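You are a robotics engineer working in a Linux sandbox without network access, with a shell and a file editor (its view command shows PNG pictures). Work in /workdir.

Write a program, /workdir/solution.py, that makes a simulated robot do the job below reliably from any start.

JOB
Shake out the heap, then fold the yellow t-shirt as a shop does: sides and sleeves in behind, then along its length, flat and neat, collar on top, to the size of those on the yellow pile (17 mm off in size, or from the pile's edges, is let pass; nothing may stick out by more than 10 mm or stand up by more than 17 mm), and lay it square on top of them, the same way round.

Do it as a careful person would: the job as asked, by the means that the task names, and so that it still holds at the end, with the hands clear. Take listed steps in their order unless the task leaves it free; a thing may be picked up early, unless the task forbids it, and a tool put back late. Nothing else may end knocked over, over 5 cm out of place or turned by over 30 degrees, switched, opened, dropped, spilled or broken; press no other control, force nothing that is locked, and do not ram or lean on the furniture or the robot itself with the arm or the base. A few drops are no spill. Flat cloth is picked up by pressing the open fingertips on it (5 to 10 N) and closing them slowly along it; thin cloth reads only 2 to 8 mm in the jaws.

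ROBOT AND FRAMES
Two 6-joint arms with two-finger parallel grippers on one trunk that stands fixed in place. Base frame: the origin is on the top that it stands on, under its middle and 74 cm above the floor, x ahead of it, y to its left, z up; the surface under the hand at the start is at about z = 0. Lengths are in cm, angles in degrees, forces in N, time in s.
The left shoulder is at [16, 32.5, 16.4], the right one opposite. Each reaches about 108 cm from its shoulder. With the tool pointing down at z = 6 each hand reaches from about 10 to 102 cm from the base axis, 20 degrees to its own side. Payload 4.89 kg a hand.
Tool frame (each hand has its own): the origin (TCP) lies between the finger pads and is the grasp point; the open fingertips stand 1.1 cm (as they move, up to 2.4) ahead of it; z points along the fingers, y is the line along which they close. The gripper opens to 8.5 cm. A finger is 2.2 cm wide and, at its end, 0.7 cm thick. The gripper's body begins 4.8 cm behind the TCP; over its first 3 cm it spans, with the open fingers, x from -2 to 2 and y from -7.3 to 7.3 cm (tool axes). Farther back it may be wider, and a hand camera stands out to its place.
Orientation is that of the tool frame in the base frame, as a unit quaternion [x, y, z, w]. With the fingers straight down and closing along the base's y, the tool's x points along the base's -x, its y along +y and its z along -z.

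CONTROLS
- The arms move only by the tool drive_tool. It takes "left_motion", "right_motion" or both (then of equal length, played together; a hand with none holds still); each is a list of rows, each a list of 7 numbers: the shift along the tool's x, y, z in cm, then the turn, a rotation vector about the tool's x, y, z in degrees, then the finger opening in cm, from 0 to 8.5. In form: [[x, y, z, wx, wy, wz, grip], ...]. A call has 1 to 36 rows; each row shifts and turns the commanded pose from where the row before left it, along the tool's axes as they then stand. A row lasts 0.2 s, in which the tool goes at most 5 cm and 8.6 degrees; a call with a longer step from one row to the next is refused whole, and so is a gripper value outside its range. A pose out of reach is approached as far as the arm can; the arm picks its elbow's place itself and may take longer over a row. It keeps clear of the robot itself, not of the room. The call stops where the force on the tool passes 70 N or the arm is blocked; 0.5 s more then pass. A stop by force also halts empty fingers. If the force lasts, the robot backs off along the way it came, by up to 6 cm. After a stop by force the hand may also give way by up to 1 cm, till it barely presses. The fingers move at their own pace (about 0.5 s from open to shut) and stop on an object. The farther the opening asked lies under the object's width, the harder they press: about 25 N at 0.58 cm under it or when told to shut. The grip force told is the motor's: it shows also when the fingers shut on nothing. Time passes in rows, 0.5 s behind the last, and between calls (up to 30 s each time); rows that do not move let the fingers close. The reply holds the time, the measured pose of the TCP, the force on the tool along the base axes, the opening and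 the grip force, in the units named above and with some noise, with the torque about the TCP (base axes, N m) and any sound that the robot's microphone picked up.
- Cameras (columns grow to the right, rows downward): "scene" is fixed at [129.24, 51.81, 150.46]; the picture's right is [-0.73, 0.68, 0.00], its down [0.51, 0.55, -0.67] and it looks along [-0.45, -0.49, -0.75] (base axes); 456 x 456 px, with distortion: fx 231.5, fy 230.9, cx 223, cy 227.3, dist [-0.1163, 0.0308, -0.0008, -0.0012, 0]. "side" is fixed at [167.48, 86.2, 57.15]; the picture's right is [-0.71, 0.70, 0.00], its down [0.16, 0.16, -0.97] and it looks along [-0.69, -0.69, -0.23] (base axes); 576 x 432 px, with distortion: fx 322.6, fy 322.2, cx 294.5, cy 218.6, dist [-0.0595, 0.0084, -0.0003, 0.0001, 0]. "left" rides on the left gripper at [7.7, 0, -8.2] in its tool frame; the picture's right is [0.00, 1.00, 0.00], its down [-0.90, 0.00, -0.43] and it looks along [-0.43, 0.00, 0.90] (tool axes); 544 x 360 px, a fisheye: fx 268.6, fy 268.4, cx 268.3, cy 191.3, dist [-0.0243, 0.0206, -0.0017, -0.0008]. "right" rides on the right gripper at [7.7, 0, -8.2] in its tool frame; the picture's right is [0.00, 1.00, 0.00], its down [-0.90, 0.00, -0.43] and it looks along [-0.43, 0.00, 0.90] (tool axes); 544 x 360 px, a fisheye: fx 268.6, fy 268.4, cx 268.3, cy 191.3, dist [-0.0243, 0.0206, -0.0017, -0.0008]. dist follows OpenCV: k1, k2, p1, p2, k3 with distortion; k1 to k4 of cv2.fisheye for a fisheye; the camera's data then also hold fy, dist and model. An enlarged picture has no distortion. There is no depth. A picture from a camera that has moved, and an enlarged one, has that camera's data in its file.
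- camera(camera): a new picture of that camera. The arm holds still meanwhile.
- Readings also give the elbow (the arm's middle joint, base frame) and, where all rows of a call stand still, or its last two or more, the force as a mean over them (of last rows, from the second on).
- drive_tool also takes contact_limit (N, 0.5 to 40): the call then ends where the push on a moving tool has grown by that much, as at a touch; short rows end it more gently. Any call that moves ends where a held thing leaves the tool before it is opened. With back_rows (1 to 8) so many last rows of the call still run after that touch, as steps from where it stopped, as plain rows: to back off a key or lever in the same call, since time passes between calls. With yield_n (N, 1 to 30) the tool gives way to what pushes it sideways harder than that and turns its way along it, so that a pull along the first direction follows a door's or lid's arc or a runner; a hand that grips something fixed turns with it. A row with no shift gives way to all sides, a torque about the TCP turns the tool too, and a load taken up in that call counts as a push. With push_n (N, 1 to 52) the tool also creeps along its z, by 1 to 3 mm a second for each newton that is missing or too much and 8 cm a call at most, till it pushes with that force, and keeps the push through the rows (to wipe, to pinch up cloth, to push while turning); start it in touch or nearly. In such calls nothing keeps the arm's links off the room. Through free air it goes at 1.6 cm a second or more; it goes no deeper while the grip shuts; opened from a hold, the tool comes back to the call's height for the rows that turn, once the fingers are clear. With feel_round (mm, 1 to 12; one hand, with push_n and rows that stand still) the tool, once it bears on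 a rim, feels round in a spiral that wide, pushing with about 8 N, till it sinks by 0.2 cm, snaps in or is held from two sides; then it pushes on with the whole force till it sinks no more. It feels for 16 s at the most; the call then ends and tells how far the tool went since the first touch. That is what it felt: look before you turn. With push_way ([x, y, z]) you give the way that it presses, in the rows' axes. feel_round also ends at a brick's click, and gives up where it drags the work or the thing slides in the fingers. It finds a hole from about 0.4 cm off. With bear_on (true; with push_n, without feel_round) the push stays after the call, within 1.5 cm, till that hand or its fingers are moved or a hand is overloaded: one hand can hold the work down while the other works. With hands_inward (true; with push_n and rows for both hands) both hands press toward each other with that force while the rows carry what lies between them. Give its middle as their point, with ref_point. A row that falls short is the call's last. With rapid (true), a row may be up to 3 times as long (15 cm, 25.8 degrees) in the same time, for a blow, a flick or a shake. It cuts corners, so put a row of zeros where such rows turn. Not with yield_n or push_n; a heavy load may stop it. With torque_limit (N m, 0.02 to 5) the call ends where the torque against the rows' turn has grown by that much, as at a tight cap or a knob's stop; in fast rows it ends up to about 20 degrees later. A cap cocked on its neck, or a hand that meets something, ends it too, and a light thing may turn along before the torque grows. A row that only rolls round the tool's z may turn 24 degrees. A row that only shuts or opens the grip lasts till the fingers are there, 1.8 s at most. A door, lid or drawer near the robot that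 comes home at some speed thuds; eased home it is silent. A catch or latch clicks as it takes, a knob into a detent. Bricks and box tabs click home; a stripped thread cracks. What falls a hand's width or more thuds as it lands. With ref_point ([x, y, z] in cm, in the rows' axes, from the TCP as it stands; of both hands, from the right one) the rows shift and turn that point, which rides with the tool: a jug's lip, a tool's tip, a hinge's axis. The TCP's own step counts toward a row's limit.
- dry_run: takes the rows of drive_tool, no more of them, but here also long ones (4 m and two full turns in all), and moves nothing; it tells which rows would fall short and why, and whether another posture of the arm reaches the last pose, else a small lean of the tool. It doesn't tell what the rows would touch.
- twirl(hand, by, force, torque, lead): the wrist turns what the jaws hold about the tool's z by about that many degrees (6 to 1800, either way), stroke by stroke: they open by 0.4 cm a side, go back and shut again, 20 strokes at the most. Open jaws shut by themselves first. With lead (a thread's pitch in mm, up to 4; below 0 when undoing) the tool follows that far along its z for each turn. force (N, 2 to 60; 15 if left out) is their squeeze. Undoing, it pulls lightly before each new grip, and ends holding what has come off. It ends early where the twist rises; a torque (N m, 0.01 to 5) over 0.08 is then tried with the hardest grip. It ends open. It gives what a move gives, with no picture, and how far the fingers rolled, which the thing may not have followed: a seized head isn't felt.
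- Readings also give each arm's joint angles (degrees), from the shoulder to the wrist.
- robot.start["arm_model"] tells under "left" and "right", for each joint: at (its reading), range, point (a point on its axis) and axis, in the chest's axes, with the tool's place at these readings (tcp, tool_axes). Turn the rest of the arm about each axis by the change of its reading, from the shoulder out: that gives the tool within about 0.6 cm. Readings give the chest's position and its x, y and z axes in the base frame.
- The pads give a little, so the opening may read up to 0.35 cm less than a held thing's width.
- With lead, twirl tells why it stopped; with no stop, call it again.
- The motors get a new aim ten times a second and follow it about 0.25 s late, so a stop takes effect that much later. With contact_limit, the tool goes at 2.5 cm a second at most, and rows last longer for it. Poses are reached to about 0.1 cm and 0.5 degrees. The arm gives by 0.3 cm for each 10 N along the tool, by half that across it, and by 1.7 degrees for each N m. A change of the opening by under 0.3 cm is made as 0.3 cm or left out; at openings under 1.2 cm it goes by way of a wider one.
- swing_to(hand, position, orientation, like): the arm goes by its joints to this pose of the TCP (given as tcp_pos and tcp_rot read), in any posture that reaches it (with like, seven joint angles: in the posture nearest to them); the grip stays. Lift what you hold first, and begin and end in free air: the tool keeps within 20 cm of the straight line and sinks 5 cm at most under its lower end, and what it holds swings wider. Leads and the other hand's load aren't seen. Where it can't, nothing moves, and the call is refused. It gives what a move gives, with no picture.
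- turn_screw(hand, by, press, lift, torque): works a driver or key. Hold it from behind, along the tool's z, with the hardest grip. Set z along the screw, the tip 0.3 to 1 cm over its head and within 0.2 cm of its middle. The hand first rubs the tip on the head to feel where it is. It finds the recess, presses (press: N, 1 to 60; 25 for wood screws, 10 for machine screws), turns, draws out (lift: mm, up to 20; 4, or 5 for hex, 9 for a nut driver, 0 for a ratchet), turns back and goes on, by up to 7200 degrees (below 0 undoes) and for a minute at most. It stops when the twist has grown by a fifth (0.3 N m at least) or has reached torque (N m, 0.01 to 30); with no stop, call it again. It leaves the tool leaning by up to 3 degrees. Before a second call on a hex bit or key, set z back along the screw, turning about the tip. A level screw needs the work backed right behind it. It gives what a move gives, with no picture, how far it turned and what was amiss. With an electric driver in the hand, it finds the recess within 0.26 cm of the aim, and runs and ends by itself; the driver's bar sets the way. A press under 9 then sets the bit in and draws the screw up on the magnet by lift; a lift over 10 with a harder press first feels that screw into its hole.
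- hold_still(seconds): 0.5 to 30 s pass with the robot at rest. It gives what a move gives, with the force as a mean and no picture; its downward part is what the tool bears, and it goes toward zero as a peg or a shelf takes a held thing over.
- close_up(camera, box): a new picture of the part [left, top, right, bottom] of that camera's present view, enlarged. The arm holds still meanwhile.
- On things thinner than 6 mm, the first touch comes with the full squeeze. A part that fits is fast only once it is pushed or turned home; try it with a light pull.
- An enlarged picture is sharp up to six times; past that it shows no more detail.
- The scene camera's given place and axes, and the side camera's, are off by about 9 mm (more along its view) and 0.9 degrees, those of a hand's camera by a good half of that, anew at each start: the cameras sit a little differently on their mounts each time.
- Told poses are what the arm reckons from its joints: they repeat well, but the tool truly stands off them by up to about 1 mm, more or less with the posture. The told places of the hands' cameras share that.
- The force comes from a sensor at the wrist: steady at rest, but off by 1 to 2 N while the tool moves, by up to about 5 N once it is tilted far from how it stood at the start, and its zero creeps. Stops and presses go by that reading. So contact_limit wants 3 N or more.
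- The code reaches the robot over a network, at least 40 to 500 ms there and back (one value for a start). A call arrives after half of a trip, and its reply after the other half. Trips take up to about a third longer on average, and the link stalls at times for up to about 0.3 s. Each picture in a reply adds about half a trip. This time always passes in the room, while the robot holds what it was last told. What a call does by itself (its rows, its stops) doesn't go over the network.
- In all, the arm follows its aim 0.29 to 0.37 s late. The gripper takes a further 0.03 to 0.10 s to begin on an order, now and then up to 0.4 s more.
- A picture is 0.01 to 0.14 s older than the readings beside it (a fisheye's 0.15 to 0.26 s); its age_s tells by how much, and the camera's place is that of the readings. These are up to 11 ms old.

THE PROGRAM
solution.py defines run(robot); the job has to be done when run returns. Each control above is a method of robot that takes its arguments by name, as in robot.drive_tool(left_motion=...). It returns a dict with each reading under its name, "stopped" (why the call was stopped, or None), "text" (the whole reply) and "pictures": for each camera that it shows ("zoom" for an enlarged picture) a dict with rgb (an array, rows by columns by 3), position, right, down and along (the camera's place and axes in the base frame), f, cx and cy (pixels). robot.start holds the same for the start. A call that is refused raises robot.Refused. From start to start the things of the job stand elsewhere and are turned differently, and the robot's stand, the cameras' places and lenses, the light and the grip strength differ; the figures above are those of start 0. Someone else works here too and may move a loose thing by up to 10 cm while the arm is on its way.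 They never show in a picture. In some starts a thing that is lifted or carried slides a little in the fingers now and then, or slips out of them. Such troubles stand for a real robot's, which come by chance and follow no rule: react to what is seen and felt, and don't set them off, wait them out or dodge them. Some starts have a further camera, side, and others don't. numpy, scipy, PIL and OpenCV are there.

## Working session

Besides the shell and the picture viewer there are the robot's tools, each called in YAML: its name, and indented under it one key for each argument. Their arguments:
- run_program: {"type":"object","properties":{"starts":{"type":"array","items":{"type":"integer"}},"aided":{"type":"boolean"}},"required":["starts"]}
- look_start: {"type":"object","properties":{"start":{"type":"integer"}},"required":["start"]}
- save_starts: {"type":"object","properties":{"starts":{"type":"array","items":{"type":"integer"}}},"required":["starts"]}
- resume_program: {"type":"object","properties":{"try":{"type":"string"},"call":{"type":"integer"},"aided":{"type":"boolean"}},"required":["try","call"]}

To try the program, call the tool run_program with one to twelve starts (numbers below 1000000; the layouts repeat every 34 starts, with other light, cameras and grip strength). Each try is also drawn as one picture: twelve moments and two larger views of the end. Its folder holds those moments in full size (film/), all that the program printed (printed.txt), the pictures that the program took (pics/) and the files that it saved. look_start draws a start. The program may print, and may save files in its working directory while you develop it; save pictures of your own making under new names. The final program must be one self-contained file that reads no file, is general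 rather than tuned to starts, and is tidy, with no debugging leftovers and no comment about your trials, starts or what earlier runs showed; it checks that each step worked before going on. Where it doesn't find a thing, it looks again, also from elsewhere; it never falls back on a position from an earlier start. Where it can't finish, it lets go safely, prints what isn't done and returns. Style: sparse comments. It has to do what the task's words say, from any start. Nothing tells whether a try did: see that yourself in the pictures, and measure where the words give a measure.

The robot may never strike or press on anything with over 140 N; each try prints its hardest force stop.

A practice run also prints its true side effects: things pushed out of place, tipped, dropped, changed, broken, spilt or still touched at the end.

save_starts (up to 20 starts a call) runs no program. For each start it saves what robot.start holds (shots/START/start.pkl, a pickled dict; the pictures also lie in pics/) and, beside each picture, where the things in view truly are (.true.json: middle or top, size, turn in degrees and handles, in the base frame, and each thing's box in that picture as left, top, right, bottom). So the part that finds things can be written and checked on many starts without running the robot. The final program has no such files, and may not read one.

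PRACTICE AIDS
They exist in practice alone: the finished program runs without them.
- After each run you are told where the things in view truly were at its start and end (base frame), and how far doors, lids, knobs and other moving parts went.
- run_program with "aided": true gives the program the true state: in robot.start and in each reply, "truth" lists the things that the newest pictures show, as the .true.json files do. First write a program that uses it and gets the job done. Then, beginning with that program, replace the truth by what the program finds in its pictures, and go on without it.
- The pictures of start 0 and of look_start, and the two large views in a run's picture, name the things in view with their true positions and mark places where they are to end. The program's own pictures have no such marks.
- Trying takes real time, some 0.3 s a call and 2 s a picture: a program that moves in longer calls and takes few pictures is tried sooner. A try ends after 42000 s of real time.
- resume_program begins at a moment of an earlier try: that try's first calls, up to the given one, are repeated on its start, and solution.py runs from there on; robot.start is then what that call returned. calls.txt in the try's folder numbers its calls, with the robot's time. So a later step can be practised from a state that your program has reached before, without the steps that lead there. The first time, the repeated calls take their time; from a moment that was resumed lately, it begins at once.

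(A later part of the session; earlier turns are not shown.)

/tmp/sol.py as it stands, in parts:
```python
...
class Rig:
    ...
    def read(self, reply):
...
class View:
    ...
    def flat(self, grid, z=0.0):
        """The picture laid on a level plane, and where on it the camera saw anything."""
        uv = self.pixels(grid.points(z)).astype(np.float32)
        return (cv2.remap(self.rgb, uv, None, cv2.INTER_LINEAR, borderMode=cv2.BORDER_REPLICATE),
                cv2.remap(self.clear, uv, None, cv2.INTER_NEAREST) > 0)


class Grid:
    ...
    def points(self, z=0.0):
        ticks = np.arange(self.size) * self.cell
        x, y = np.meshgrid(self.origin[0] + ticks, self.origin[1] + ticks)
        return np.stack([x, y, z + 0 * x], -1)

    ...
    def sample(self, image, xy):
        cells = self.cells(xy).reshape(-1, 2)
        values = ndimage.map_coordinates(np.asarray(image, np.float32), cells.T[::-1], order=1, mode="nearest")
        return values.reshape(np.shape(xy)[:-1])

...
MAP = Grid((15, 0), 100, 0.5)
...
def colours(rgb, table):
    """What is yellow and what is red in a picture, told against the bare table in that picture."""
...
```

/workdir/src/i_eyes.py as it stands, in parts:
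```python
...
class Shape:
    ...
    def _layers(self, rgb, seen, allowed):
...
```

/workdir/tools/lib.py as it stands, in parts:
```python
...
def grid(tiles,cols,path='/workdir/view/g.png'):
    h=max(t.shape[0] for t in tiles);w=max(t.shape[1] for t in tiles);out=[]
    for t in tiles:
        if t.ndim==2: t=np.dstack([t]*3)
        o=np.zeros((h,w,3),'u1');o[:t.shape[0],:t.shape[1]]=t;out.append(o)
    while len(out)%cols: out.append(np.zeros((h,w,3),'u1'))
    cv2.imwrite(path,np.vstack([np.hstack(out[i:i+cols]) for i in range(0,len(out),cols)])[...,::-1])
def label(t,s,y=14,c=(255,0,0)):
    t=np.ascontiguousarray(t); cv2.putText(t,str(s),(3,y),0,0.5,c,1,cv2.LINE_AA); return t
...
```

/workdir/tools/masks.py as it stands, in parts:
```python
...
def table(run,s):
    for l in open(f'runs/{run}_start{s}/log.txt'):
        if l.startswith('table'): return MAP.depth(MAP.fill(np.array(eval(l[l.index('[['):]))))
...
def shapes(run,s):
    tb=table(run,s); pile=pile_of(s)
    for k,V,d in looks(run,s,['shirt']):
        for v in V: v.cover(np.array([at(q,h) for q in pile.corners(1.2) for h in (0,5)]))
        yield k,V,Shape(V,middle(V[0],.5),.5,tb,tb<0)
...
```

```bash
cd /workdir; cat src/c_rig.py src/e_hands.py; cat tools/masks.py /tmp/top3.py
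```

```text
# ---------------------------------------------------------------- motion

FLOOR = 17.0
SCALES = np.array([1, 1, 1, 0.2, 0.4, 0.4, 0])


class Trouble(Exception):
    """A step did not work."""


def pose(xy, z, yaw, grip, lean=(0.0, 0.0)):
    """A hand's state: place, yaw, lean along x and y, finger opening."""
    return np.array([xy[0], xy[1], z, yaw, lean[0], lean[1], grip], float)


def changed(state, shift=(0.0, 0.0), z=None, grip=None):
    state = state.copy()
    state[:len(shift)] += shift
    if z is not None:
        state[2] = z
    if grip is not None:
        state[6] = grip
    return state


def rotations(states):
    flat = states.reshape(-1, 7)
    lean = Rotation.from_rotvec(np.stack([-flat[:, 5], flat[:, 4], 0 * flat[:, 0]], -1), degrees=True)
    turn = Rotation.from_euler("z", flat[:, 3], degrees=True)
    return ((lean * turn).as_matrix() * [-1.0, 1.0, -1.0]).reshape(states.shape[:-1] + (3, 3))


def densify(keys, step=4.6, turn=8.0):
    """Key states (n, 2, 7) of both hands, the first where they stand, to one state a row."""
    steps = np.broadcast_to(step, len(keys) - 1)
    rows = []
    for a, b, length in zip(keys, keys[1:], steps):
        d = b - a
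        spin, tilt = np.abs(d[:, 3]), np.hypot(d[:, 4], d[:, 5])
        lean = np.radians(np.maximum(np.hypot(a[:, 4], a[:, 5]), np.hypot(b[:, 4], b[:, 5])))
        count = max(np.linalg.norm(d[:, :3], axis=1).max() / length, np.sqrt(spin ** 2 + tilt ** 2 + spin * tilt * lean).max() / turn, 1)
        count = math.ceil(count - 1e-6)
        rows += [a + d * (k + 1) / count for k in range(count)]
    return np.array(rows)


def shortened(keys, free):
    """The keys after the first, without those that can be skipped."""
    way, k = [], 0
    while k < len(keys) - 1:
        k = next(n for n in range(len(keys) - 1, k, -1) if n == k + 1 or free(keys[k], keys[n]))
        way.append(keys[k])
    return np.array(way)


class Rig:
    """Both arms, driven by states in the base frame."""

    def __init__(self, robot):
        self.robot = robot
        self.arms = [Arm(robot.start, hand) for hand in HANDS]
        self.random = np.random.default_rng(0)
        self.state = np.zeros((2, 7))
        self.state[:, 6] = [8.5 if robot.start[hand + "_width"] > 1.5 else 0.0 for hand in HANDS]
        self.read(robot.start)

    def read(self, reply):
        self.reply = reply
        for i, hand in enumerate(HANDS):
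            rot = Rotation.from_quat(reply[hand + "_tcp_rot"]).as_matrix()
            lean = unit(-rot[:2, 2]) * math.degrees(math.acos(min(1.0, -rot[2, 2])))
            yaw = bearing(-(tool(0, lean) @ tool(0).T).T[:2] @ rot[:, 0])
            joints = reply[hand + "_joint angles"]
            near = self.arms[i].side * (joints[0] - joints[6])
            give = 0.03 * max(0.0, reply[hand + "_wrist_force"][2] - 2.0)
            place = np.array(reply[hand + "_tcp_pos"]) - give * UP
            self.state[i, :6] = [*place, near + wrap(yaw - near), *lean]
        return reply

    def width(self, i):
        return self.reply[HANDS[i] + "_width"]

    def force(self, i):
        return np.array(self.reply[HANDS[i] + "_wrist_force"])

    def unwound(self, i, state):
        """The same state, with the yaw that lies within the wrist's range."""
        joints = self.arms[i].solve(state[:3], rotations(state))[0]
        near = self.arms[i].side * (joints[0] - joints[5])
        return np.array([*state[:3], near + wrap(state[3] - near), *state[4:]])

    def rooms(self, states):
        """For pairs of states (..., 2, 7): the clearance of the left arm, of the right arm, and between the two."""
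        solved = [arm.solve(states[..., i, :3], rotations(states[..., i, :])) for i, arm in enumerate(self.arms)]
        return np.stack([solved[0][2], solved[1][2], arms_gap(solved[0][1], solved[1][1])], -1)

    def room(self, states):
        return self.rooms(states).min(-1)

    def play(self, rows, **options):
        """Sends the states (n, 2, 7) as rows; returns why the robot stopped, or None."""
        states = np.concatenate([self.state[None], rows])
        rots = rotations(states)
        motion = {}
        for i, hand in enumerate(HANDS):
            if np.ptp(states[:, i], axis=0).max() > 1e-6:
                before = rots[:-1, i].transpose(0, 2, 1)
                shifts = np.einsum("nij,nj->ni", before, np.diff(states[:, i, :3], axis=0))
                turns = Rotation.from_matrix(before @ rots[1:, i]).as_rotvec(degrees=True)
                motion[hand + "_motion"] = np.hstack([shifts, turns, np.clip(states[1:, i, 6:], 0, 8.5)])
        for first in range(0, len(rows) if motion else 0, 36):
            self.read(self.robot.drive_tool(**{k: m[first:first + 36].tolist() for k, m in motion.items()}, **options))
            self.state[:, 6] = rows[first:first + 36][-1, :, 6]
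            if self.reply["stopped"]:
                return self.reply["stopped"]
        return None

    def follow(self, keys, step=4.6, turn=8.0, **options):
        return self.play(densify(np.concatenate([self.state[None], keys]), step, turn), **options)

    def settle(self, seconds=0.5):
        self.read(self.robot.hold_still(seconds=seconds))

    def route(self, goal, margin):
        """Key states that take the hands to the goal, clear of the robot and above what lies on the table."""
        ends = np.array([self.state, goal])
        spare = self.rooms(ends) - 0.25

        def free(*keys):
            rows = densify(np.array(keys), 3.0, 6.0)
            away = rows[:, None] - ends
            lowest = np.minimum(FLOOR, (ends[..., 2] + np.linalg.norm(away[..., :2], axis=-1)).min(1))
            far = np.linalg.norm(away * SCALES, axis=-1)
            need = np.minimum(margin, (spare + 0.04 * np.concatenate([far, far.max(-1, keepdims=True)], -1)).min(1))
            return (rows[..., 2] > lowest - 0.1).all() and (self.rooms(rows) >= need).all()

        def joined(a, b):
            ways = ([a, b], [a, np.array([b[0], a[1]]), b], [a, np.array([a[0], b[1]]), b])
            return next((way for way in ways if free(*way)), None)

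        raised, moving = ends.copy(), np.linalg.norm((goal - self.state) * SCALES, axis=-1) > 0.5
        raised[:, moving, 2] = np.maximum(raised[:, moving, 2], FLOOR)
        trees = [[[end, top] if free(end, top) else [end]] for end, top in zip(ends, raised)]
        side, branch = 0, trees[0][0]
        for attempt in range(4000):
            if branch:
                other = min(trees[1 - side], key=lambda way: np.linalg.norm((way[-1] - branch[-1]) * SCALES) * self.random.uniform(1, 2))
                middle = joined(branch[-1], other[-1])
                if middle:
                    return shortened((branch + middle + other[::-1])[::1 - 2 * side], free)
            side = attempt % 2
            branch = trees[side][self.random.integers(len(trees[side]))]
            branch = branch + [self.wander(branch[-1])]
            branch = branch if free(*branch[-2:]) else None
            trees[side] += [branch] if branch else []
        keep("noway", (self.state, goal, margin))  # dev
        raise Trouble("no free way for the arms")

    def wander(self, states):
        """The states with one hand moved at random, mostly up, toward its own shoulder and toward upright."""
        states, i, size = states.copy(), self.random.integers(2), self.random.choice([4, 10, 20])
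        home = self.arms[i].base[:2] - states[i, :2]
        drift = unit(home) * np.clip(np.linalg.norm(home) / 30 - 1, -1, 1)
        states[i, :6] += size * self.random.normal([*drift, 0.4, 0, 0, 0], [1, 1, 0.6, 2, 1, 1])
        states[i, 2] = min(states[i, 2], 55)
        pointing = rotations(states[i])[:2, 2]
        states[i, 4:6] *= 1 - size / 25
        states[i, :2] += self.random.choice([0, FLANGE]) * (rotations(states[i])[:2, 2] - pointing)
        states[i] = self.unwound(i, states[i])
        return states

    def travel(self, left=None, right=None):
        goal = np.array([self.state[i] if s is None else self.unwound(i, s) for i, s in enumerate((left, right))])
        for margin in (3.8, 5.0, 6.0):
            keys = self.route(goal, margin)
            keys[:, :, 6] = goal[:, 6]
            if not self.follow(keys) and np.abs(self.state - goal)[:, :3].max() < 2.0:
                return
            log("SHORT", margin, keys.round(1).tolist(), self.state.round(1).tolist(), self.reply["text"])  # dev
        raise Trouble("an arm did not get through")


# ---------------------------------------------------------------- planning for two hands that hold cloth

REACH = 2.4
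LEANS = np.array([(a, b) for a in range(-75, 76, 15) for b in range(-75, 76, 15) if math.hypot(a, b) < 80], float)
NUDGES = np.array(list(itertools.product((-10, -5, 0, 5, 10), repeat=2)), float)
FLIPS = list(itertools.product((0, 180), repeat=2))
TWISTS = list(itertools.product(range(0, 360, 30), repeat=2))


def finger_reach(opening):
    return math.sqrt(32.66 - (opening / 2 - 0.6) ** 2) - 3.3


def fingertips(states):
    return states[..., :3] + REACH * rotations(states)[..., 2]


def touching_corner(states):
    """Where a leaning fingertip meets the table, from its middle, in the tool's axes."""
    return -0.7 * np.tanh(4 * rotations(states)[..., 2, :1]) * [1, 0, 0]


def strain(room):
    return 0.15 * np.maximum(0, 6.5 - room) ** 2 + 40 * np.maximum(0, 3.3 - room)


class Path:
    """Marks for both hands: states whose places are the fingertips' and whose leans are only wished for."""

    def __init__(self, tilt=(0.0, 0.0)):
        self.marks, self.stages, self.weights, self.tilt, self.parked = [], [], [], tilt, {}

    def add(self, stage, tips, angle, grip=0.0, roll=(0.0, 0.0), weight=0.25):
        """The hands face each other along the angle, which points from the right one to the left."""
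        splay = 12 * heading(angle)
        mark = np.array([[*tips[0], angle - 180, *(roll + splay), grip], [*tips[1], angle, *(roll - splay), grip]])
        last = self.marks[-1] if self.marks else mark
        count = math.ceil(max(np.linalg.norm(mark[:, :3] - last[:, :3], axis=1).max() / 11, 1))
        self.marks += [last + (mark - last) * (k + 1) / count for k in range(count)]
        self.stages += [stage] * count
        self.weights += [0.25] * (count - 1) + [weight]

    def hold(self, stage, centre, z, angle, gap, **options):
        reach = gap / 2 * heading(angle)
        self.add(stage, [at(centre + reach, z), at(centre - reach, z)], angle, **options)

    def carry(self, stage, centre, z, angle, gap):
        """Goes to that hold, turning the line between the hands on the way."""
        left, right = self.marks[-1][:, :3]
        begin = np.array([*(left + right) / 2, self.marks[-1][1, 3], dist(left, right)])
        change = np.array([*centre, z, angle, gap]) - begin
        count = math.ceil(max(np.linalg.norm(change[:3]) + abs(change[3]) * gap / 115, abs(change[3]) / 2, 1) / 11)
        for share in np.arange(1, count + 1) / count:
            x, y, height, turn, apart = begin + change * [share, share, math.sqrt(share), share, share]
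            self.hold(stage, np.array([x, y]), height, turn, apart)


class Plan:
    def __init__(self, cost, states=None, stages=(), twists=None):
        self.cost, self.states, self.stages, self.twists = cost, states, np.array(stages), twists
        self.used, self.outcome = np.array([True, True]), None

    def __getitem__(self, stage):
        return self.states[self.stages == stage].copy()


NO_PLAN = Plan(np.inf)


def cheapest_way(own, moves, pairs):
    """One choice a mark for each hand, at the least sum of their own, moving and shared costs."""
    if not pairs:
        return [np.array(x) for x in zip(*(cheapest_chain(own[i], moves[i]) for i in (0, 1)))]
    total, steps = own[0][0][:, None] + own[1][0] + pairs.get(0, 0), []
    for k in range(1, len(own[0])):
        first = total[:, None, :] + moves[0][k - 1][:, :, None]
        second = first.min(0)[:, :, None] + moves[1][k - 1][None]
        steps.append((first.argmin(0), second.argmin(1)))
        total = second.min(1) + own[0][k][:, None] + own[1][k] + pairs.get(k, 0)
    chain = [np.unravel_index(total.argmin(), total.shape)]
    for first, second in steps[::-1]:
        right = second[chain[-1]]
        chain.append((first[chain[-1][0], right], right))
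    return np.array([total.min()]), np.array(chain[::-1]).T


def cheapest_chain(own, moves):
    total, steps = own[0], []
    for cost, move in zip(own[1:], moves):
        steps.append((total[:, None] + move).argmin(0))
        total = (total[:, None] + move).min(0) + cost
    chain = [total.argmin()]
    for step in steps[::-1]:
        chain.append(step[chain[-1]])
    return total.min(), chain[::-1]


class Planner:
    """Leans and turns the hands along a path so that the arms keep clear of the robot and of the scene."""

    def __init__(self, rig, scene):
        self.rig, self.scene = rig, scene

    def options(self, i, path, twist, leans, caution=0.0, corner=0.0):
        """States, links, costs and costs of moving on, for leans (marks, n, 2) along and across the hand's yaw."""
        marks = np.array(path.marks)
        own = np.broadcast_to(path.parked.get(i, marks[:, i]), (len(marks), 7))
        states = np.repeat(own[:, None], leans.shape[1], axis=1)
        odd = wrap(2 * twist) / 2
        pinching = np.isin(path.stages, ("above", "pinch"))
        lifted = np.cumsum(~pinching) / (path.stages.count("lift") + 1e-9)
        states[..., 3] += (twist - odd * np.minimum(lifted, 1))[:, None]
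        yaw = np.radians(states[..., 3:4])
        states[..., 4:6] = leans * np.cos(yaw) + leans[..., ::-1] * [-1, 1] * np.sin(yaw)
        states[pinching, :, 4:6] += path.tilt
        rots = rotations(states)
        states[..., :3] -= rots @ (REACH * UP + corner)
        joints, links, room = self.rig.arms[i].solve(states[..., :3], rots)
        cost = strain(np.minimum(room - caution, self.scene.headroom(links) + 2.5))
        cost += np.array(path.weights)[:, None] * ((states[..., 4:6] - own[:, None, 4:6]) ** 2).sum(-1) / 900
        cost += 1e3 * (pinching[:, None] & (leans[..., 1] != 0))
        cost += (15 * (own[:, 2] < 3) * np.maximum(0, 2.5 - MAP.sample(self.scene.apart, own[:, :2])))[:, None]
        tops = np.stack([marks[:, 0, :3], marks[:, :, :3].mean(1), marks[:, 1, :3]], 1)
        curtain = segment_gaps(links[:, :, :4], np.stack([tops, tops * [1, 1, 0]], 2)[:, None]) - LINK_RADII[:4, None]
        cost += 0.1 * np.maximum(0, 3 - curtain.min((-1, -2))) ** 2
        carried = np.isin(path.stages, ("lift", "stretch", "shake", "lay"))
        mast = (segment_gaps(marks[:, None, :, :2], MAST[:3, :, :2]) - MAST_RADII[:3]).min((-1, -2))
        cost += (carried * 3 * np.minimum(0, mast) ** 2)[:, None]
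        jumps = np.linalg.norm(leans[:-1, :, None] - leans[1:, None], axis=-1)
        wrapped = np.abs(joints[:-1, :, None, 5] - joints[1:, None, :, 5]) > 180
        moves = (jumps / 40) ** 2 + 1e3 * ((jumps > 22) | wrapped)
        return states, links, cost, moves

    def together(self, sides, bound, caution=0.0):
        pairs = {}
        while True:
            costs, chain = cheapest_way([side[2] for side in sides], [side[3] for side in sides], pairs)
            if costs.sum() >= bound:
                return np.inf, chain
            links = [side[1][np.arange(len(picks)), picks] for side, picks in zip(sides, chain)]
            tight = [k for k in np.flatnonzero(arms_gap(*links) < 6) if k not in pairs]
            if not tight:
                return costs.sum(), chain
            pairs.update({k: strain(arms_gaps(sides[0][1][k], sides[1][1][k]) - caution) for k in tight})

    def refined(self, path, twists, leans, bound):
        """The cost and the states for the best leans near these that are clear between the marks too."""
        corners = np.zeros((2, 3))
        for caution in (0.0, 0.2, 0.9):
            fine = [self.options(i, path, twists[i], leans[i][:, None] + NUDGES, caution, corners[i]) for i in (0, 1)]
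            cost, chain = self.together(fine, bound, caution)
            if cost >= bound:
                break
            states = np.stack([side[0][np.arange(len(picks)), picks] for side, picks in zip(fine, chain)], 1)
            if "pinch" in path.stages:
                states[..., :3] -= np.einsum("khij,hj->khi", rotations(states), touching_corner(states[1]) - corners)
                corners = touching_corner(states[1])
            if self.rig.room(densify(states)).min() > 2.8:
                return cost, states
            leans = [leans[i] + NUDGES[chain[i]] for i in (0, 1)]
        return np.inf, None

    def plans(self, path, twists, bound):
        """Plans for these turns of the two hands about their own axes, the cheapest first."""
        coarse = np.broadcast_to(LEANS, (len(path.marks), *LEANS.shape))
        sides = [{twist: self.options(i, path, twist, coarse) for twist in {pair[i] for pair in twists}} for i in (0, 1)]
        alone = [{twist: cheapest_chain(*side[2:])[0] for twist, side in choices.items()} for choices in sides]
        extra = {pair: sum(0.5 * abs(heading(t)[1]) + 0.3 * (abs(wrap(t)) > 90) for t in pair) for pair in twists}
        found = []
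        for least, pair in sorted((alone[0][pair[0]] + alone[1][pair[1]] + extra[pair], pair) for pair in twists):
            cost, chain = self.together([sides[i][pair[i]] for i in (0, 1)], 2 * bound + 5) if least < 2 * bound else (np.inf, None)
            if cost < np.inf:
                cost, states = self.refined(path, pair, LEANS[chain], bound)
                if cost < bound:
                    found.append(Plan(cost + extra[pair], states, path.stages, pair))
                    bound = min(bound, cost + 2.0 * (len(twists) > 4))
        return sorted(found, key=lambda plan: plan.cost)

    def fit(self, path, twists=FLIPS, bound=150.0):
        return (self.plans(path, twists, bound) + [NO_PLAN])[0]

    def alone(self, path, i, step=180, bound=150.0):
        """A plan in which that hand follows the path, in any of its turns by that step, while the other one is parked."""
        path.parked = {1 - i: pose(self.rig.arms[1 - i].base[:2] + [36, 0], 28, 0, 8.5)}
        plan = self.fit(path, [(twist, 0)[::1 - 2 * i] for twist in range(0, 360, step)], bound)
        if plan is not NO_PLAN:
            plan.used[1 - i] = False
        return plan
exec(open('/workdir/tools/scn.py').read())
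def table(run,s):
    for l in open(f'runs/{run}_start{s}/log.txt'):
        if l.startswith('table'): return MAP.depth(MAP.fill(np.array(eval(l[l.index('[['):]))))
def looks(run,s,tags):
    F=[f for f in sorted(glob.glob(f'runs/{run}_start{s}/k*.pkl')) if f.split('_')[-1][:-4] in tags]
    for a,b in zip(F[::2],F[1::2]):
        D=[ld(a),ld(b)]; yield int(os.path.basename(a)[1:4]),[mkview(d,d['errors']) for d in D],D[0]
def middle(v,z):
    r=v.rays(np.array(v.rgb.shape[1::-1])/2); return (v.place+r*(z-v.place[2])/r[2])[:2]
def pile_of(s):
    P=truth(int(s)%34)['pile']; return Box(np.array(P['centre'][:2]),P['yaw']+270,22.9,18.9,5)
def shapes(run,s):
    tb=table(run,s); pile=pile_of(s)
    for k,V,d in looks(run,s,['shirt']):
        for v in V: v.cover(np.array([at(q,h) for q in pile.corners(1.2) for h in (0,5)]))
        yield k,V,Shape(V,middle(V[0],.5),.5,tb,tb<0)
if __name__=='__main__' and len(sys.argv)>2:
    T=[]
    for s in sys.argv[2:]:
        for k,V,S in shapes(sys.argv[1],s):
            g,im=draw(S,V[0],.5,30,220); T.append(label(im,f'{s} {k} {[a for c,a in S.reds]}'))
    grid(T,9)
import sys; ARGS=sys.argv[1:]; sys.argv=sys.argv[:1]
exec(open('/workdir/tools/masks.py').read())
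log=lambda *a:None
run=ARGS[0]; T=[]
for s in ARGS[1:]:
    tb=table(run,s); P=pile_of(s); pile=None
    for k,V,d in looks(run,s,['pile']):
        if dist(middle(V[0],5),P.centre)<12:
            c=pile.centre if pile else P.centre; pile=as_pile(V,c,tb) or pile
    for k,V,d in list(looks(run,s,['final']))[:1]:
        t=[t for t in d['truth'] if t['name']=='yellow t-shirt'][0]
        class GG(Grid):
            def points(self,z=0.0):
                uv=Grid.points(self)[...,:2]; return np.dstack([pile.xy(uv),z+0*uv[...,0]])
        gg=GG((11.4,0),16,0.1); H=relief(V,gg,np.arange(2,16,.25))
        print(s,k,{a:t[a] for a in t if a not in('box','name')}); print('   pile',pile.centre.round(2),round(pile.angle,1),'true',P.centre,P.angle, 'corners uv',P.uv(np.array(t['own_corners'])[:,:2]).round(1).tolist(), P.uv(t['neck'][:2]).round(1))
        im=cv2.remap(V[0].rgb,V[0].pixels(gg.points(7)).astype('f4'),None,1)
        hm=cv2.applyColorMap(np.clip((H-4.5)*255/5,0,255).astype('u1'),cv2.COLORMAP_JET)[...,::-1].copy()
        for I in (im,hm): cv2.polylines(I,[gg.cells(pile.uv(P.corners())).round().astype('i4')],True,(0,0,255) if I is im else (255,255,255))
        T+=[label(im,f"{s} top {t['top_z']}"),hm]
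grid(T,6)
```

```bash
cd /workdir; export OMP_NUM_THREADS=1; ls runs | grep 018; timeout 500 python3 /tmp/top3.py 018 37 41 58 50 55 66 47
```

```text
018_start37
018_start38
018_start40
018_start41
018_start44
018_start47
018_start50
018_start55
018_start56
018_start58
018_start62
018_start66
37 32 {'centre': [35.3, 43.2, 6.5], 'corners': [[21.6, 45.5, 5.7], [33.5, 31.3, 6.4], [47.7, 40.4, 7.4], [36.4, 56.8, 6.1]], 'top_z': 9.1, 'own_corners': [[26.9, 50.0, 6.0], [32.8, 51.9, 6.4], [33.6, 42.8, 6.0], [35.0, 47.6, 7.4]], 'lies_open': 0.27, 'neck': [28.7, 52.4, 5.2]}
   pile [34.67 44.07] 303.7 true [34.2 44.1] 303.0 corners uv [[2.5, -2.9], [4.1, 3.1], [12.2, -1.2], [9.0, 2.6]] [ 1.5 -0.1]
41 30 {'centre': [42.0, 36.3, 6.4], 'corners': [[28.2, 39.9, 5.6], [40.2, 23.6, 7.5], [54.5, 32.8, 6.0], [42.5, 50.3, 5.5]], 'top_z': 8.8, 'own_corners': [[35.0, 42.4, 5.5], [40.8, 44.7, 5.4], [44.5, 40.1, 6.5], [36.2, 37.7, 5.9]], 'lies_open': 0.28, 'neck': [34.8, 45.7, 5.1]}
   pile [41.84 36.73] 303.3 true [41.6 36.9] 303.0 corners uv [[3.2, -2.5], [4.5, 3.6], [10.3, 4.2], [7.8, -4.1]] [ 0.4 -0.9]
58 32 {'centre': [39.9, 38.8, 6.3], 'corners': [[27.5, 45.4, 5.8], [35.2, 27.3, 6.9], [51.8, 33.5, 6.9], [43.0, 51.9, 5.6]], 'top_z': 8.6, 'own_corners': [[35.0, 47.1, 6.0], [41.7, 49.1, 5.4], [39.5, 40.6, 5.4], [41.8, 43.0, 7.7]], 'lies_open': 0.27, 'neck': [35.5, 49.6, 5.1]}
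   pile [38.93 40.18] 293.4 true [38.3 40.6] 290.0 corners uv [[4.2, -0.9], [4.6, 6.1], [11.9, 1.1], [10.4, 4.1]] [2.  0.4]
50 30 {'centre': [35.7, -49.2, 6.3], 'corners': [[48.9, -43.7, 5.3], [30.2, -37.9, 6.6], [24.4, -54.4, 6.7], [42.8, -61.3, 5.8]], 'top_z': 9.1, 'own_corners': [[45.3, -49.5, 5.5], [41.8, -56.6, 5.4], [38.0, -51.2, 5.4], [38.2, -51.7, 7.4]], 'lies_open': 0.28, 'neck': [46.8, -52.3, 5.1]}
   pile [ 36.6  -49.46] 159.8 true [ 37.  -49.7] 159.0 corners uv [[3.8, -3.2], [4.5, 4.7], [10.0, 1.0], [9.6, 1.4]] [ 1.4 -1.1]
55 32 {'centre': [41.8, -47.9, 6.4], 'corners': [[55.1, -52.9, 5.3], [49.1, -36.2, 5.3], [31.0, -43.1, 6.9], [36.1, -58.6, 6.7]], 'top_z': 8.5, 'own_corners': [[47.6, -40.8, 5.6], [51.0, -47.1, 5.9], [43.2, -45.8, 5.8], [46.4, -50.5, 6.3]], 'lies_open': 0.27, 'neck': [53.1, -45.3, 5.1]}
   pile [ 42.46 -46.99] 200.3 true [ 42.7 -46.8] 199.0 corners uv [[4.9, -4.1], [3.7, 3.0], [10.7, -0.8], [9.2, 4.7]] [1.1 2. ]
66 30 {'centre': [10.2, -20.6, 6.5], 'corners': [[22.2, -13.9, 5.6], [3.8, -10.0, 7.6], [-0.8, -26.0, 6.5], [17.3, -32.5, 6.7]], 'top_z': 8.9, 'own_corners': [[20.1, -20.3, 5.5], [17.8, -29.1, 5.7], [14.7, -26.2, 6.8], [13.7, -21.3, 6.2]], 'lies_open': 0.26, 'neck': [20.6, -21.7, 5.1]}
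   pile [ 10.36 -20.16] 161.8 true [ 10.5 -21. ] 162 corners uv [[2.5, -3.6], [2.0, 5.4], [5.8, 3.6], [8.3, -0.7]] [ 1.6 -2.5]
47 34 {'centre': [35.3, 37.6, 6.3], 'corners': [[20.8, 41.0, 5.4], [32.4, 24.8, 7.3], [47.3, 33.1, 7.4], [38.6, 51.7, 5.8]], 'top_z': 8.8, 'own_corners': [[27.3, 43.2, 5.4], [37.2, 47.9, 5.5], [33.0, 41.2, 6.3], [36.6, 43.8, 6.5]], 'lies_open': 0.3, 'neck': [27.6, 46.8, 5.1]}
   pile [34.83 37.71] 301.7 true [34.6 38. ] 301.0 corners uv [[3.2, -3.6], [4.3, 7.3], [7.9, 0.3], [7.5, 4.7]] [ 0.3 -1.5]
```

View /workdir/view/g.png

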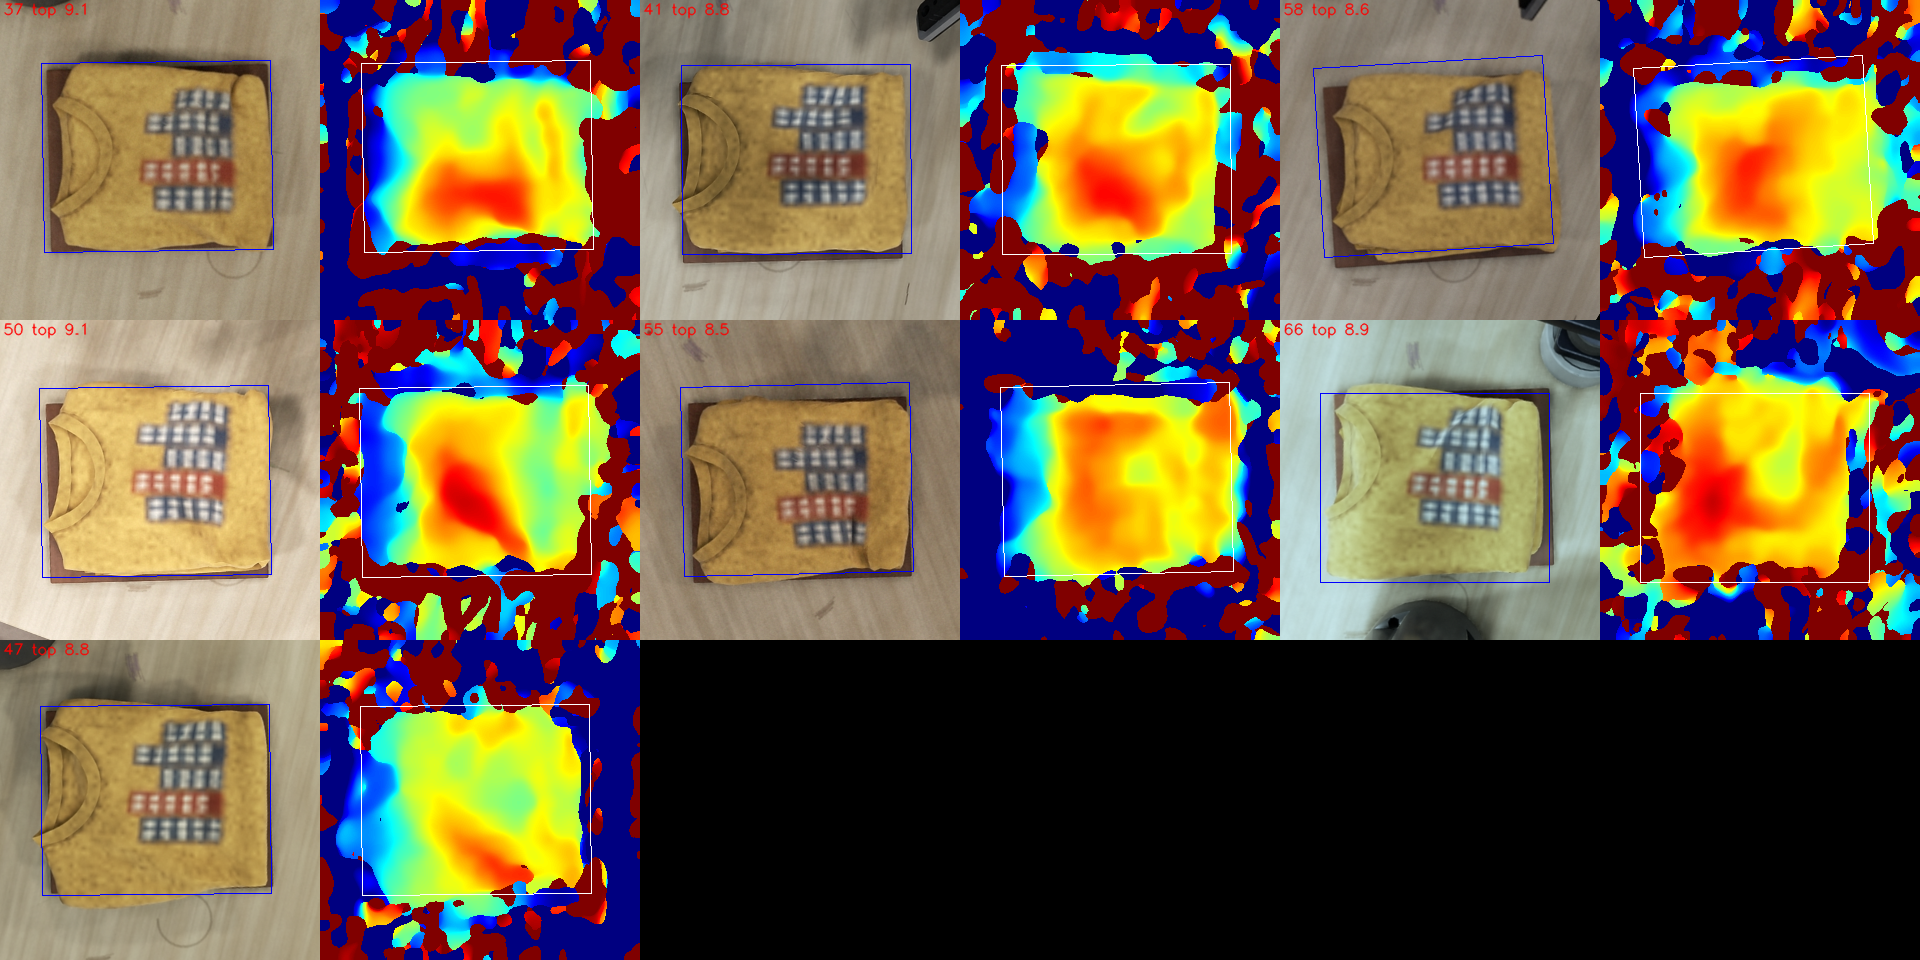

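```bash
cd /workdir; cat tools/scn.py; cat src/d_view.py; grep -E "^(shape|hem|plan)" runs/018_start56/log.txt | head -40; head -5 runs/018_start56/calls.txt
```

```text
exec(open('/workdir/tools/lib.py').read())
TB=ld('/tmp/TB.pkl');TH=ld('/tmp/TH.pkl')
HANDSET={28:dict(centre=[4.5,-20,4],yaw=-90),32:dict(centre=[10.5,-21,4],yaw=-108)}
def truth(s):
    T={'pile':HANDSET[s]} if s in HANDSET else {}
    for f in glob.glob(f'/workdir/shots/{s}/pics/*.true.json'):
        for t in json.load(open(f))['things']:
            if t['name']=='yellow t-shirt': T['shirt']=t
            if t['name']=='folded yellow t-shirt' and t['centre'][2]>3: T['pile']=t
    return T
def scene_of(s):
    T=truth(s); st=ld(f'/workdir/shots/{s}/start.pkl')
    class R: start=st
    rig=Rig(R); c=np.array(T['shirt']['centre'][:2])
    k=min(SURVEYS,key=lambda k:dist(truth(k)['shirt']['centre'][:2],c))
    p=T['pile']; sc=Scene(rig,MAP.fill(TB[k]),TH[k][1],Box(np.array(p["centre"][:2]),p["yaw"]+270,22.9,18.9,5.0))
    return rig,sc,T
def show(pl,rig):
    if pl.states is None: return 'none'
    L=pl.states[...,4:6]; n=np.linalg.norm(L,axis=-1)
    return 'cost %.1f tw %s pinch %s max %s end %s room %.1f'%(pl.cost,pl.twists,L[1].round().tolist(),n.max(0).round(),L[-4].round().tolist(),rig.room(densify(pl.states)).min())
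def parts(arm,st):
    rot=rotations(st); j,l,r=arm.solve(st[:3],rot)
    own=segment_gaps(l[:3],l[5:])-LINK_RADII[:3,None]-LINK_RADII[5:]
    hand=segment_gaps(l[4:5],l[8:])-LINK_RADII[4]-LINK_RADII[8:]
    mast=segment_gaps(MAST,l[2:])-MAST_RADII[:,None]-LINK_RADII[2:]
    a=np.unravel_index(own.argmin(),own.shape); m=np.unravel_index(mast.argmin(),mast.shape)
    return 'r%.1f j%s own%d-%d %.1f hand %.1f mast%d-%d %.1f'%(r,j.round().astype(int),a[0],a[1]+5,own.min(),hand.min(),m[0],m[1]+2,mast.min()),l
def explain(rig,pl):
    for st,g in zip(pl.states,pl.stages):
        a,b=parts(rig.arms[0],st[0]),parts(rig.arms[1],st[1]); G=segment_gaps(a[1],b[1])-LINK_RADII[:,None]-LINK_RADII
        print(g,st[0,:6].round().astype(int),a[0],'|',st[1,:6].round().astype(int),b[0],'| gap %.1f'%G.min(),[int(x) for x in np.unravel_index(G.argmin(),G.shape)])
def loose(pl,path,twists=FLIPS):
    """best plan regardless of clearance"""
    coarse=np.broadcast_to(LEANS,(len(path.marks),*LEANS.shape)); best=None
    for pair in twists:
        cost,chain=pl.together([pl.options(i,path,pair[i],coarse) for i in (0,1)],1e9)
        fine=[pl.options(i,path,pair[i],LEANS[chain[i]][:,None]+NUDGES) for i in (0,1)]; cost,chain=pl.together(fine,1e9)
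        st=np.stack([side[0][np.arange(len(p)),p] for side,p in zip(fine,chain)],1)
        if best is None or cost<best.cost: best=Plan(cost,st,path.stages,pair)
    return best


# ---------------------------------------------------------------- pictures

class View:
    """A picture with its camera's place and lens."""

    def __init__(self, picture, hand=None):
        self.rgb = np.ascontiguousarray(picture["rgb"])
        self.hand = hand
        self.told_place = np.array(picture["position"], float)
        self.told_axes = np.array([picture[k] for k in ("right", "down", "along")], float)
        self.place, self.axes = self.told_place, self.told_axes
        self.focal = np.array([picture["f"], picture.get("fy", picture["f"])])
        self.centre = np.array([picture["cx"], picture["cy"]])
        self.fisheye = picture["dist"] if picture.get("model") == "fisheye" else None
        self.clear = np.ones(self.rgb.shape[:2], np.uint8)

    def remount(self, error):
        """Corrects the told pose by the mount's shift (cm) and turn (degrees), in the camera's axes."""
        self.place = self.told_place + error[:3] @ self.told_axes
        self.axes = Rotation.from_rotvec(error[3:], degrees=True).as_matrix() @ self.told_axes

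    def hide(self, links, radii):
        """Marks the pixels that these capsules cover."""
        height, width = self.clear.shape
        rays = self.rays(np.stack(np.meshgrid(np.arange(2, width, 5), np.arange(2, height, 5)), -1))
        length = np.minimum(self.place[2] / np.maximum(-rays[..., 2:], 1e-3), 200)
        sight = np.stack([self.place + rays, self.place + rays * length], -2)
        free = ((segment_gaps(sight, links) > radii).all(-1) & (rays @ self.axes[2] > 0.5)).astype(np.uint8)
        self.clear = cv2.resize(cv2.erode(free, np.ones((3, 3))), (width, height), interpolation=cv2.INTER_NEAREST)

    def cover(self, corners):
        """Marks the pixels that a box with these corners covers."""
        local = (corners - self.place) @ self.axes.T
        if (local[:, 2] > 5).all():
            cv2.fillConvexPoly(self.clear, hull(self.project(local)).round().astype(np.int32), 0)

    def _bend(self, angle):
        return angle * (1 + sum(k * angle ** (2 * n + 2) for n, k in enumerate(self.fisheye)))

    def pixels(self, points):
        return self.project((np.asarray(points, float) - self.place) @ self.axes.T)

    def project(self, local):
        off = np.maximum(np.hypot(local[..., 0], local[..., 1]), 1e-9)
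        angle = np.minimum(np.arctan2(off, local[..., 2]), 1.45)
        scale = (np.tan(angle) if self.fisheye is None else self._bend(angle)) / off
        return self.centre + self.focal * local[..., :2] * scale[..., None]

    def rays(self, pixels):
        flat = (np.asarray(pixels, float) - self.centre) / self.focal
        off = np.maximum(np.linalg.norm(flat, axis=-1), 1e-9)
        if self.fisheye is None:
            angle = np.arctan(off)
        else:
            angles = np.linspace(0, 1.45, 300)
            angle = np.interp(off, self._bend(angles), angles)
        return np.concatenate([flat * (np.sin(angle) / off)[..., None], np.cos(angle)[..., None]], -1) @ self.axes

    def flat(self, grid, z=0.0):
        """The picture laid on a level plane, and where on it the camera saw anything."""
        uv = self.pixels(grid.points(z)).astype(np.float32)
        return (cv2.remap(self.rgb, uv, None, cv2.INTER_LINEAR, borderMode=cv2.BORDER_REPLICATE),
                cv2.remap(self.clear, uv, None, cv2.INTER_NEAREST) > 0)


class Grid:
    """A square map of the table; its columns run along x and its rows along y."""

    def __init__(self, centre, half, cell):
        self.origin, self.cell, self.size = np.asarray(centre, float)[:2] - half, cell, int(round(2 * half / cell))

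    def points(self, z=0.0):
        ticks = np.arange(self.size) * self.cell
        x, y = np.meshgrid(self.origin[0] + ticks, self.origin[1] + ticks)
        return np.stack([x, y, z + 0 * x], -1)

    def xy(self, cells):
        return self.origin + np.asarray(cells, float) * self.cell

    def cells(self, xy):
        return (np.asarray(xy, float)[..., :2] - self.origin) / self.cell

    def sample(self, image, xy):
        cells = self.cells(xy).reshape(-1, 2)
        values = ndimage.map_coordinates(np.asarray(image, np.float32), cells.T[::-1], order=1, mode="nearest")
        return values.reshape(np.shape(xy)[:-1])

    def fill(self, polygon):
        mask = np.zeros((self.size, self.size), np.uint8)
        return cv2.fillPoly(mask, [np.round(self.cells(polygon) * 16).astype(np.int32)], 1, shift=4) > 0

    def blur(self, image, sigma):
        return cv2.GaussianBlur(np.asarray(image, np.float32), (0, 0), sigma / self.cell)

    def depth(self, mask):
        """The distance to the mask's edge, positive inside."""
        inside, outside = (cv2.distanceTransform(m.astype(np.uint8), cv2.DIST_L2, 5) for m in (mask, ~mask))
        return np.clip(inside - outside - np.where(mask, 0.5, -0.5), -1e3, 1e3) * self.cell

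    def grow(self, mask, by):
        return self.depth(mask) > -by

    def close(self, mask, by):
        """Fills gaps up to twice that wide or, below zero, removes parts that thin."""
        return self.grow(self.grow(mask, by), -by)

    def pieces(self, mask, least):
        """The mask's connected parts of at least that area, the largest first."""
        labels, count = ndimage.label(mask)
        areas = np.bincount(labels.ravel(), minlength=count + 1)[1:] * self.cell ** 2
        return [labels == k + 1 for k in np.argsort(-areas) if areas[k] >= least]

    def outline(self, mask):
        contours = cv2.findContours(mask.astype(np.uint8), cv2.RETR_EXTERNAL, cv2.CHAIN_APPROX_NONE)[0]
        return self.xy(max(contours, key=cv2.contourArea)[:, 0])


def blockers(arms, states, hand):
    """The robot's capsules that can stand in the way of that hand's camera, for states (..., 2, 7)."""
    links, radii = [np.broadcast_to(MAST, states.shape[:-2] + MAST.shape)], [MAST_RADII + 0.5]
    for i, arm in enumerate(arms):
        place, rot = states[..., i, :3], rotations(states[..., i, :])
        count = 7 if i == hand else 9
        links.append(arm.solve(place, rot)[1][..., :count, :, :])
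        radii.append(LINK_RADII[:count] + 0.7)
        for side in (1, -1):
            joints = place[..., None, :] + np.array([[0, 4.8, 1.2], [0, 5.6, -3], [0, 4.5, -7.5]]) * [1, side, 1] @ rot.swapaxes(-1, -2)
            links.append(np.stack([joints[..., :2, :], joints[..., 1:, :]], -3))
            radii.append([1.5, 2.3])
    return np.concatenate(links, -3), np.concatenate(radii)


def grey(rgb):
    return np.log(rgb.astype(np.float32).mean(-1) + 12)


def calibrate(views):
    """The mount errors of both hand cameras, from spots that several views share."""
    grid, sift, found = Grid((20, 0), 95, 0.25), cv2.SIFT_create(1500, contrastThreshold=0.012), []
    for view in views:
        rgb, seen = view.flat(grid)
        keys = sift.detect(cv2.cvtColor(rgb, cv2.COLOR_RGB2GRAY), grid.grow(seen, -2).astype(np.uint8))
        upright = [cv2.KeyPoint(*place, size, 0) for place, size in sorted({(k.pt, k.size) for k in keys if k.size < 14})]
        keys, marks = sift.compute(cv2.cvtColor(rgb, cv2.COLOR_RGB2GRAY), upright)
        spots = grid.xy([k.pt for k in keys] or np.zeros((0, 2))) - 0.25 * grid.cell
        found.append((unit(np.c_[spots, np.zeros(len(spots))] - view.place) @ view.axes.T, marks))
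    pairs = []
    for a, b in itertools.combinations(range(len(views)), 2):
        if min(len(found[a][0]), len(found[b][0])) > 2:
            pairs += [(a, b, found[a][0][m.queryIdx], found[b][0][m.trainIdx])
                      for m, n in cv2.BFMatcher().knnMatch(found[a][1], found[b][1], 2) if m.distance < 0.75 * n.distance]
    if len(pairs) < 30:
        raise Trouble("the pictures share too few spots")
    first, second, ray_a, ray_b = (np.array(column) for column in zip(*pairs))

    def meet(errors):
        for view in views:
            view.remount(errors.reshape(2, 6)[view.hand])
        places, axes = np.array([v.place for v in views]), np.array([v.axes for v in views])
        u, v = np.einsum("ni,nij->nj", ray_a, axes[first]), np.einsum("ni,nij->nj", ray_b, axes[second])
        base, normal = places[second] - places[first], np.cross(u, v)
        reach = (np.cross(base, v) * normal).sum(-1) / ((normal ** 2).sum(-1) + 1e-9)
        return (base * unit(normal)).sum(-1) / np.maximum(reach, 20), places[first, 2] + reach * u[:, 2], reach

    errors = np.zeros(12)
    for gate, level in ((0.035, 0.0), (0.012, 1.2), (0.006, 0.5)):
        miss, height, reach = meet(errors)
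        good = (np.abs(miss) < gate) & (reach > 25) & (height > -90)
        on_table = good & (np.abs(height) < level)

        def residuals(errors):
            miss, height, _ = meet(errors)
            return np.r_[miss[good] / 0.002, height[on_table] / 0.3, errors / 0.6]
        errors = least_squares(residuals, errors, loss="soft_l1").x
    meet(errors)
    log("calibration", len(pairs), good.sum(), on_table.sum(), np.median(np.abs(miss[good])).round(4), errors.round(2))  # dev
    return errors.reshape(2, 6)
shape [11.  17.8] area 285 cut 0.0 red []
hem [48.3 23.8] 182.4 miss 1.43 red side 0.0
plan tips 20.3 (180, 90) lay [32. 22.] 90 1 pinch [[[9.4, 7.2, 2.4, 256.0, 1.2, 4.9, 0.0], [15.6, 27.8, 2.3, 346.0, 38.8, -9.7, 0.0]]]
shape [32.3  5.9] area 937 cut 0.0 red [([33.5, 16.8], np.float64(22.5))]
hem [33.5 34.8] 267.8 miss 0.18 red side 3.0233582134021506
plan hem 32.3 (0, 0) lay [ 28. -14.] -120 -1 pinch [[[45.9, -8.6, 2.4, -182.4, 10.0, -0.4, 0.0], [17.7, -7.4, 2.4, -2.4, 5.0, -0.2, 0.0]]]
shape [36.2  2.7] area 1314 cut 0.0 red [([51.9, 7.4], np.float64(13.0))]
hem [47.8 22.6] 239.3 miss 0.39 red side 10.153047953807258
plan hem 34.3 (0, 0) lay [21. 10.] 180 -1 pinch [[[37.6, -21.1, 2.5, -211.7, 12.8, -7.9, 0.0], [14.1, -6.5, 2.5, -31.7, 17.0, -10.5, 0.0]]]
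shape [38.   9.7] area 1406 cut 0.026 red [([44.2, 9.2], np.float64(18.4))]
shape [37.8  9.7] area 1407 cut 0.037 red [([43.6, 9.3], np.float64(15.4))]
hem [60.5 11. ] 182.3 miss 0.16 red side 3.2389128347833487
plan hem 26.4 (180, 0) lay [ 23. -19.] -120 1 pinch [[[16.8, 23.4, 2.5, 92.4, 0.6, -15.0, 0.0], [18.0, -4.7, 2.4, 92.4, 0.4, -10.0, 0.0]]]
shape [31.3 -3.7] area 1277 cut 0.0 red [([46.5, 0.0], np.float64(9.9))]
hem [43.8 15.5] 240.3 miss 0.27 red side 10.025788296944647
plan hem 33.8 (0, 0) lay [ 28. -14.] -120 -1 pinch [[[34.9, -28.4, 2.4, -209.5, 8.7, -4.9, 0.0], [10.9, -14.8, 2.4, -29.5, -4.4, 2.5, 0.0]]]
1 2.5 s drive_tool
2 4.0 s hold_still
3 4.6 s camera
4 5.3 s camera
5 8.8 s drive_tool
```

```bash
cd /workdir; export OMP_NUM_THREADS=1; cat tools/lib.py; cat > /tmp/red56.py <<'E'
import sys; ARGS=sys.argv[1:]; sys.argv=sys.argv[:1]
exec(open('/workdir/tools/masks.py').read())
log=lambda *a:None
T=[]
for k,V,S in shapes('018','56'):
    if k<15: continue
    xy=S.grid.points()[...,:2]; tb=table('018','56'); allowed=MAP.sample(tb,xy)>0
    for v in V[:2]:
        rgb,seen=v.flat(S.grid,.5)
        y,r=colours(rgb,seen&allowed)
        L=S._layers(rgb,seen,allowed)
        im=np.dstack([r*160+L[3]*95,y*160,L[2]*255]).astype('u1')
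        T+=[label(rgb[70:380,70:380].copy(),f'{k}'),im[70:380,70:380]]
grid(T,8)
E
python3 /tmp/red56.py
```

```text
import glob,pickle,re,sys,os,json,time
for _f in sorted(glob.glob('/workdir/src/[a-y]_*.py')): exec(compile(open(_f).read(),_f,'exec'))
def ld(f): return pickle.load(open(f,'rb'))
def log(*a): print(*a)
def keep(*a): pass
np.set_printoptions(linewidth=200,suppress=True,precision=2)
def grid(tiles,cols,path='/workdir/view/g.png'):
    h=max(t.shape[0] for t in tiles);w=max(t.shape[1] for t in tiles);out=[]
    for t in tiles:
        if t.ndim==2: t=np.dstack([t]*3)
        o=np.zeros((h,w,3),'u1');o[:t.shape[0],:t.shape[1]]=t;out.append(o)
    while len(out)%cols: out.append(np.zeros((h,w,3),'u1'))
    cv2.imwrite(path,np.vstack([np.hstack(out[i:i+cols]) for i in range(0,len(out),cols)])[...,::-1])
def label(t,s,y=14,c=(255,0,0)):
    t=np.ascontiguousarray(t); cv2.putText(t,str(s),(3,y),0,0.5,c,1,cv2.LINE_AA); return t
class Stub:
    def __init__(s,state): s.state=state; s.arms=ARMS
ARMS=[Arm(ld('/workdir/shots/2/start.pkl'),h) for h in HANDS]
def mkview(d,errors=None):
    i=HANDS.index(d['cam']); v=View(d['pic'],i); v.hide(*blockers(ARMS,d['state'],i))
    if errors is not None: v.remount(errors[i])
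    return v
SURVEYS=[0,1,2,9,12,15,17,18,20,27,28,32]
def survey(s): 
    D=[dict(ld(f),cam='left' if 'left' in f else 'right') for f in sorted(glob.glob(f'/workdir/runs/006_start{s}/k*t[0-3].pkl'))]
    return [mkview(d) for d in D],{t['name']+str(t['centre'][2]>3 and 'folded' in t['name']):t for d in D for t in d['truth']}
def draw(S,V,z=0.3,half=32,px=320):
    g=Grid(S.centre,half,2*half/px); im=V.flat(g,z)[0].copy()
    for c,ar in S.reds: cv2.circle(im,tuple(int(x) for x in g.cells(c)),int((ar/3.14)**.5/g.cell),(0,0,255),1)
    cv2.polylines(im,[g.cells(S.rim).round().astype('i4')],True,(0,130,0)); return g,im
```

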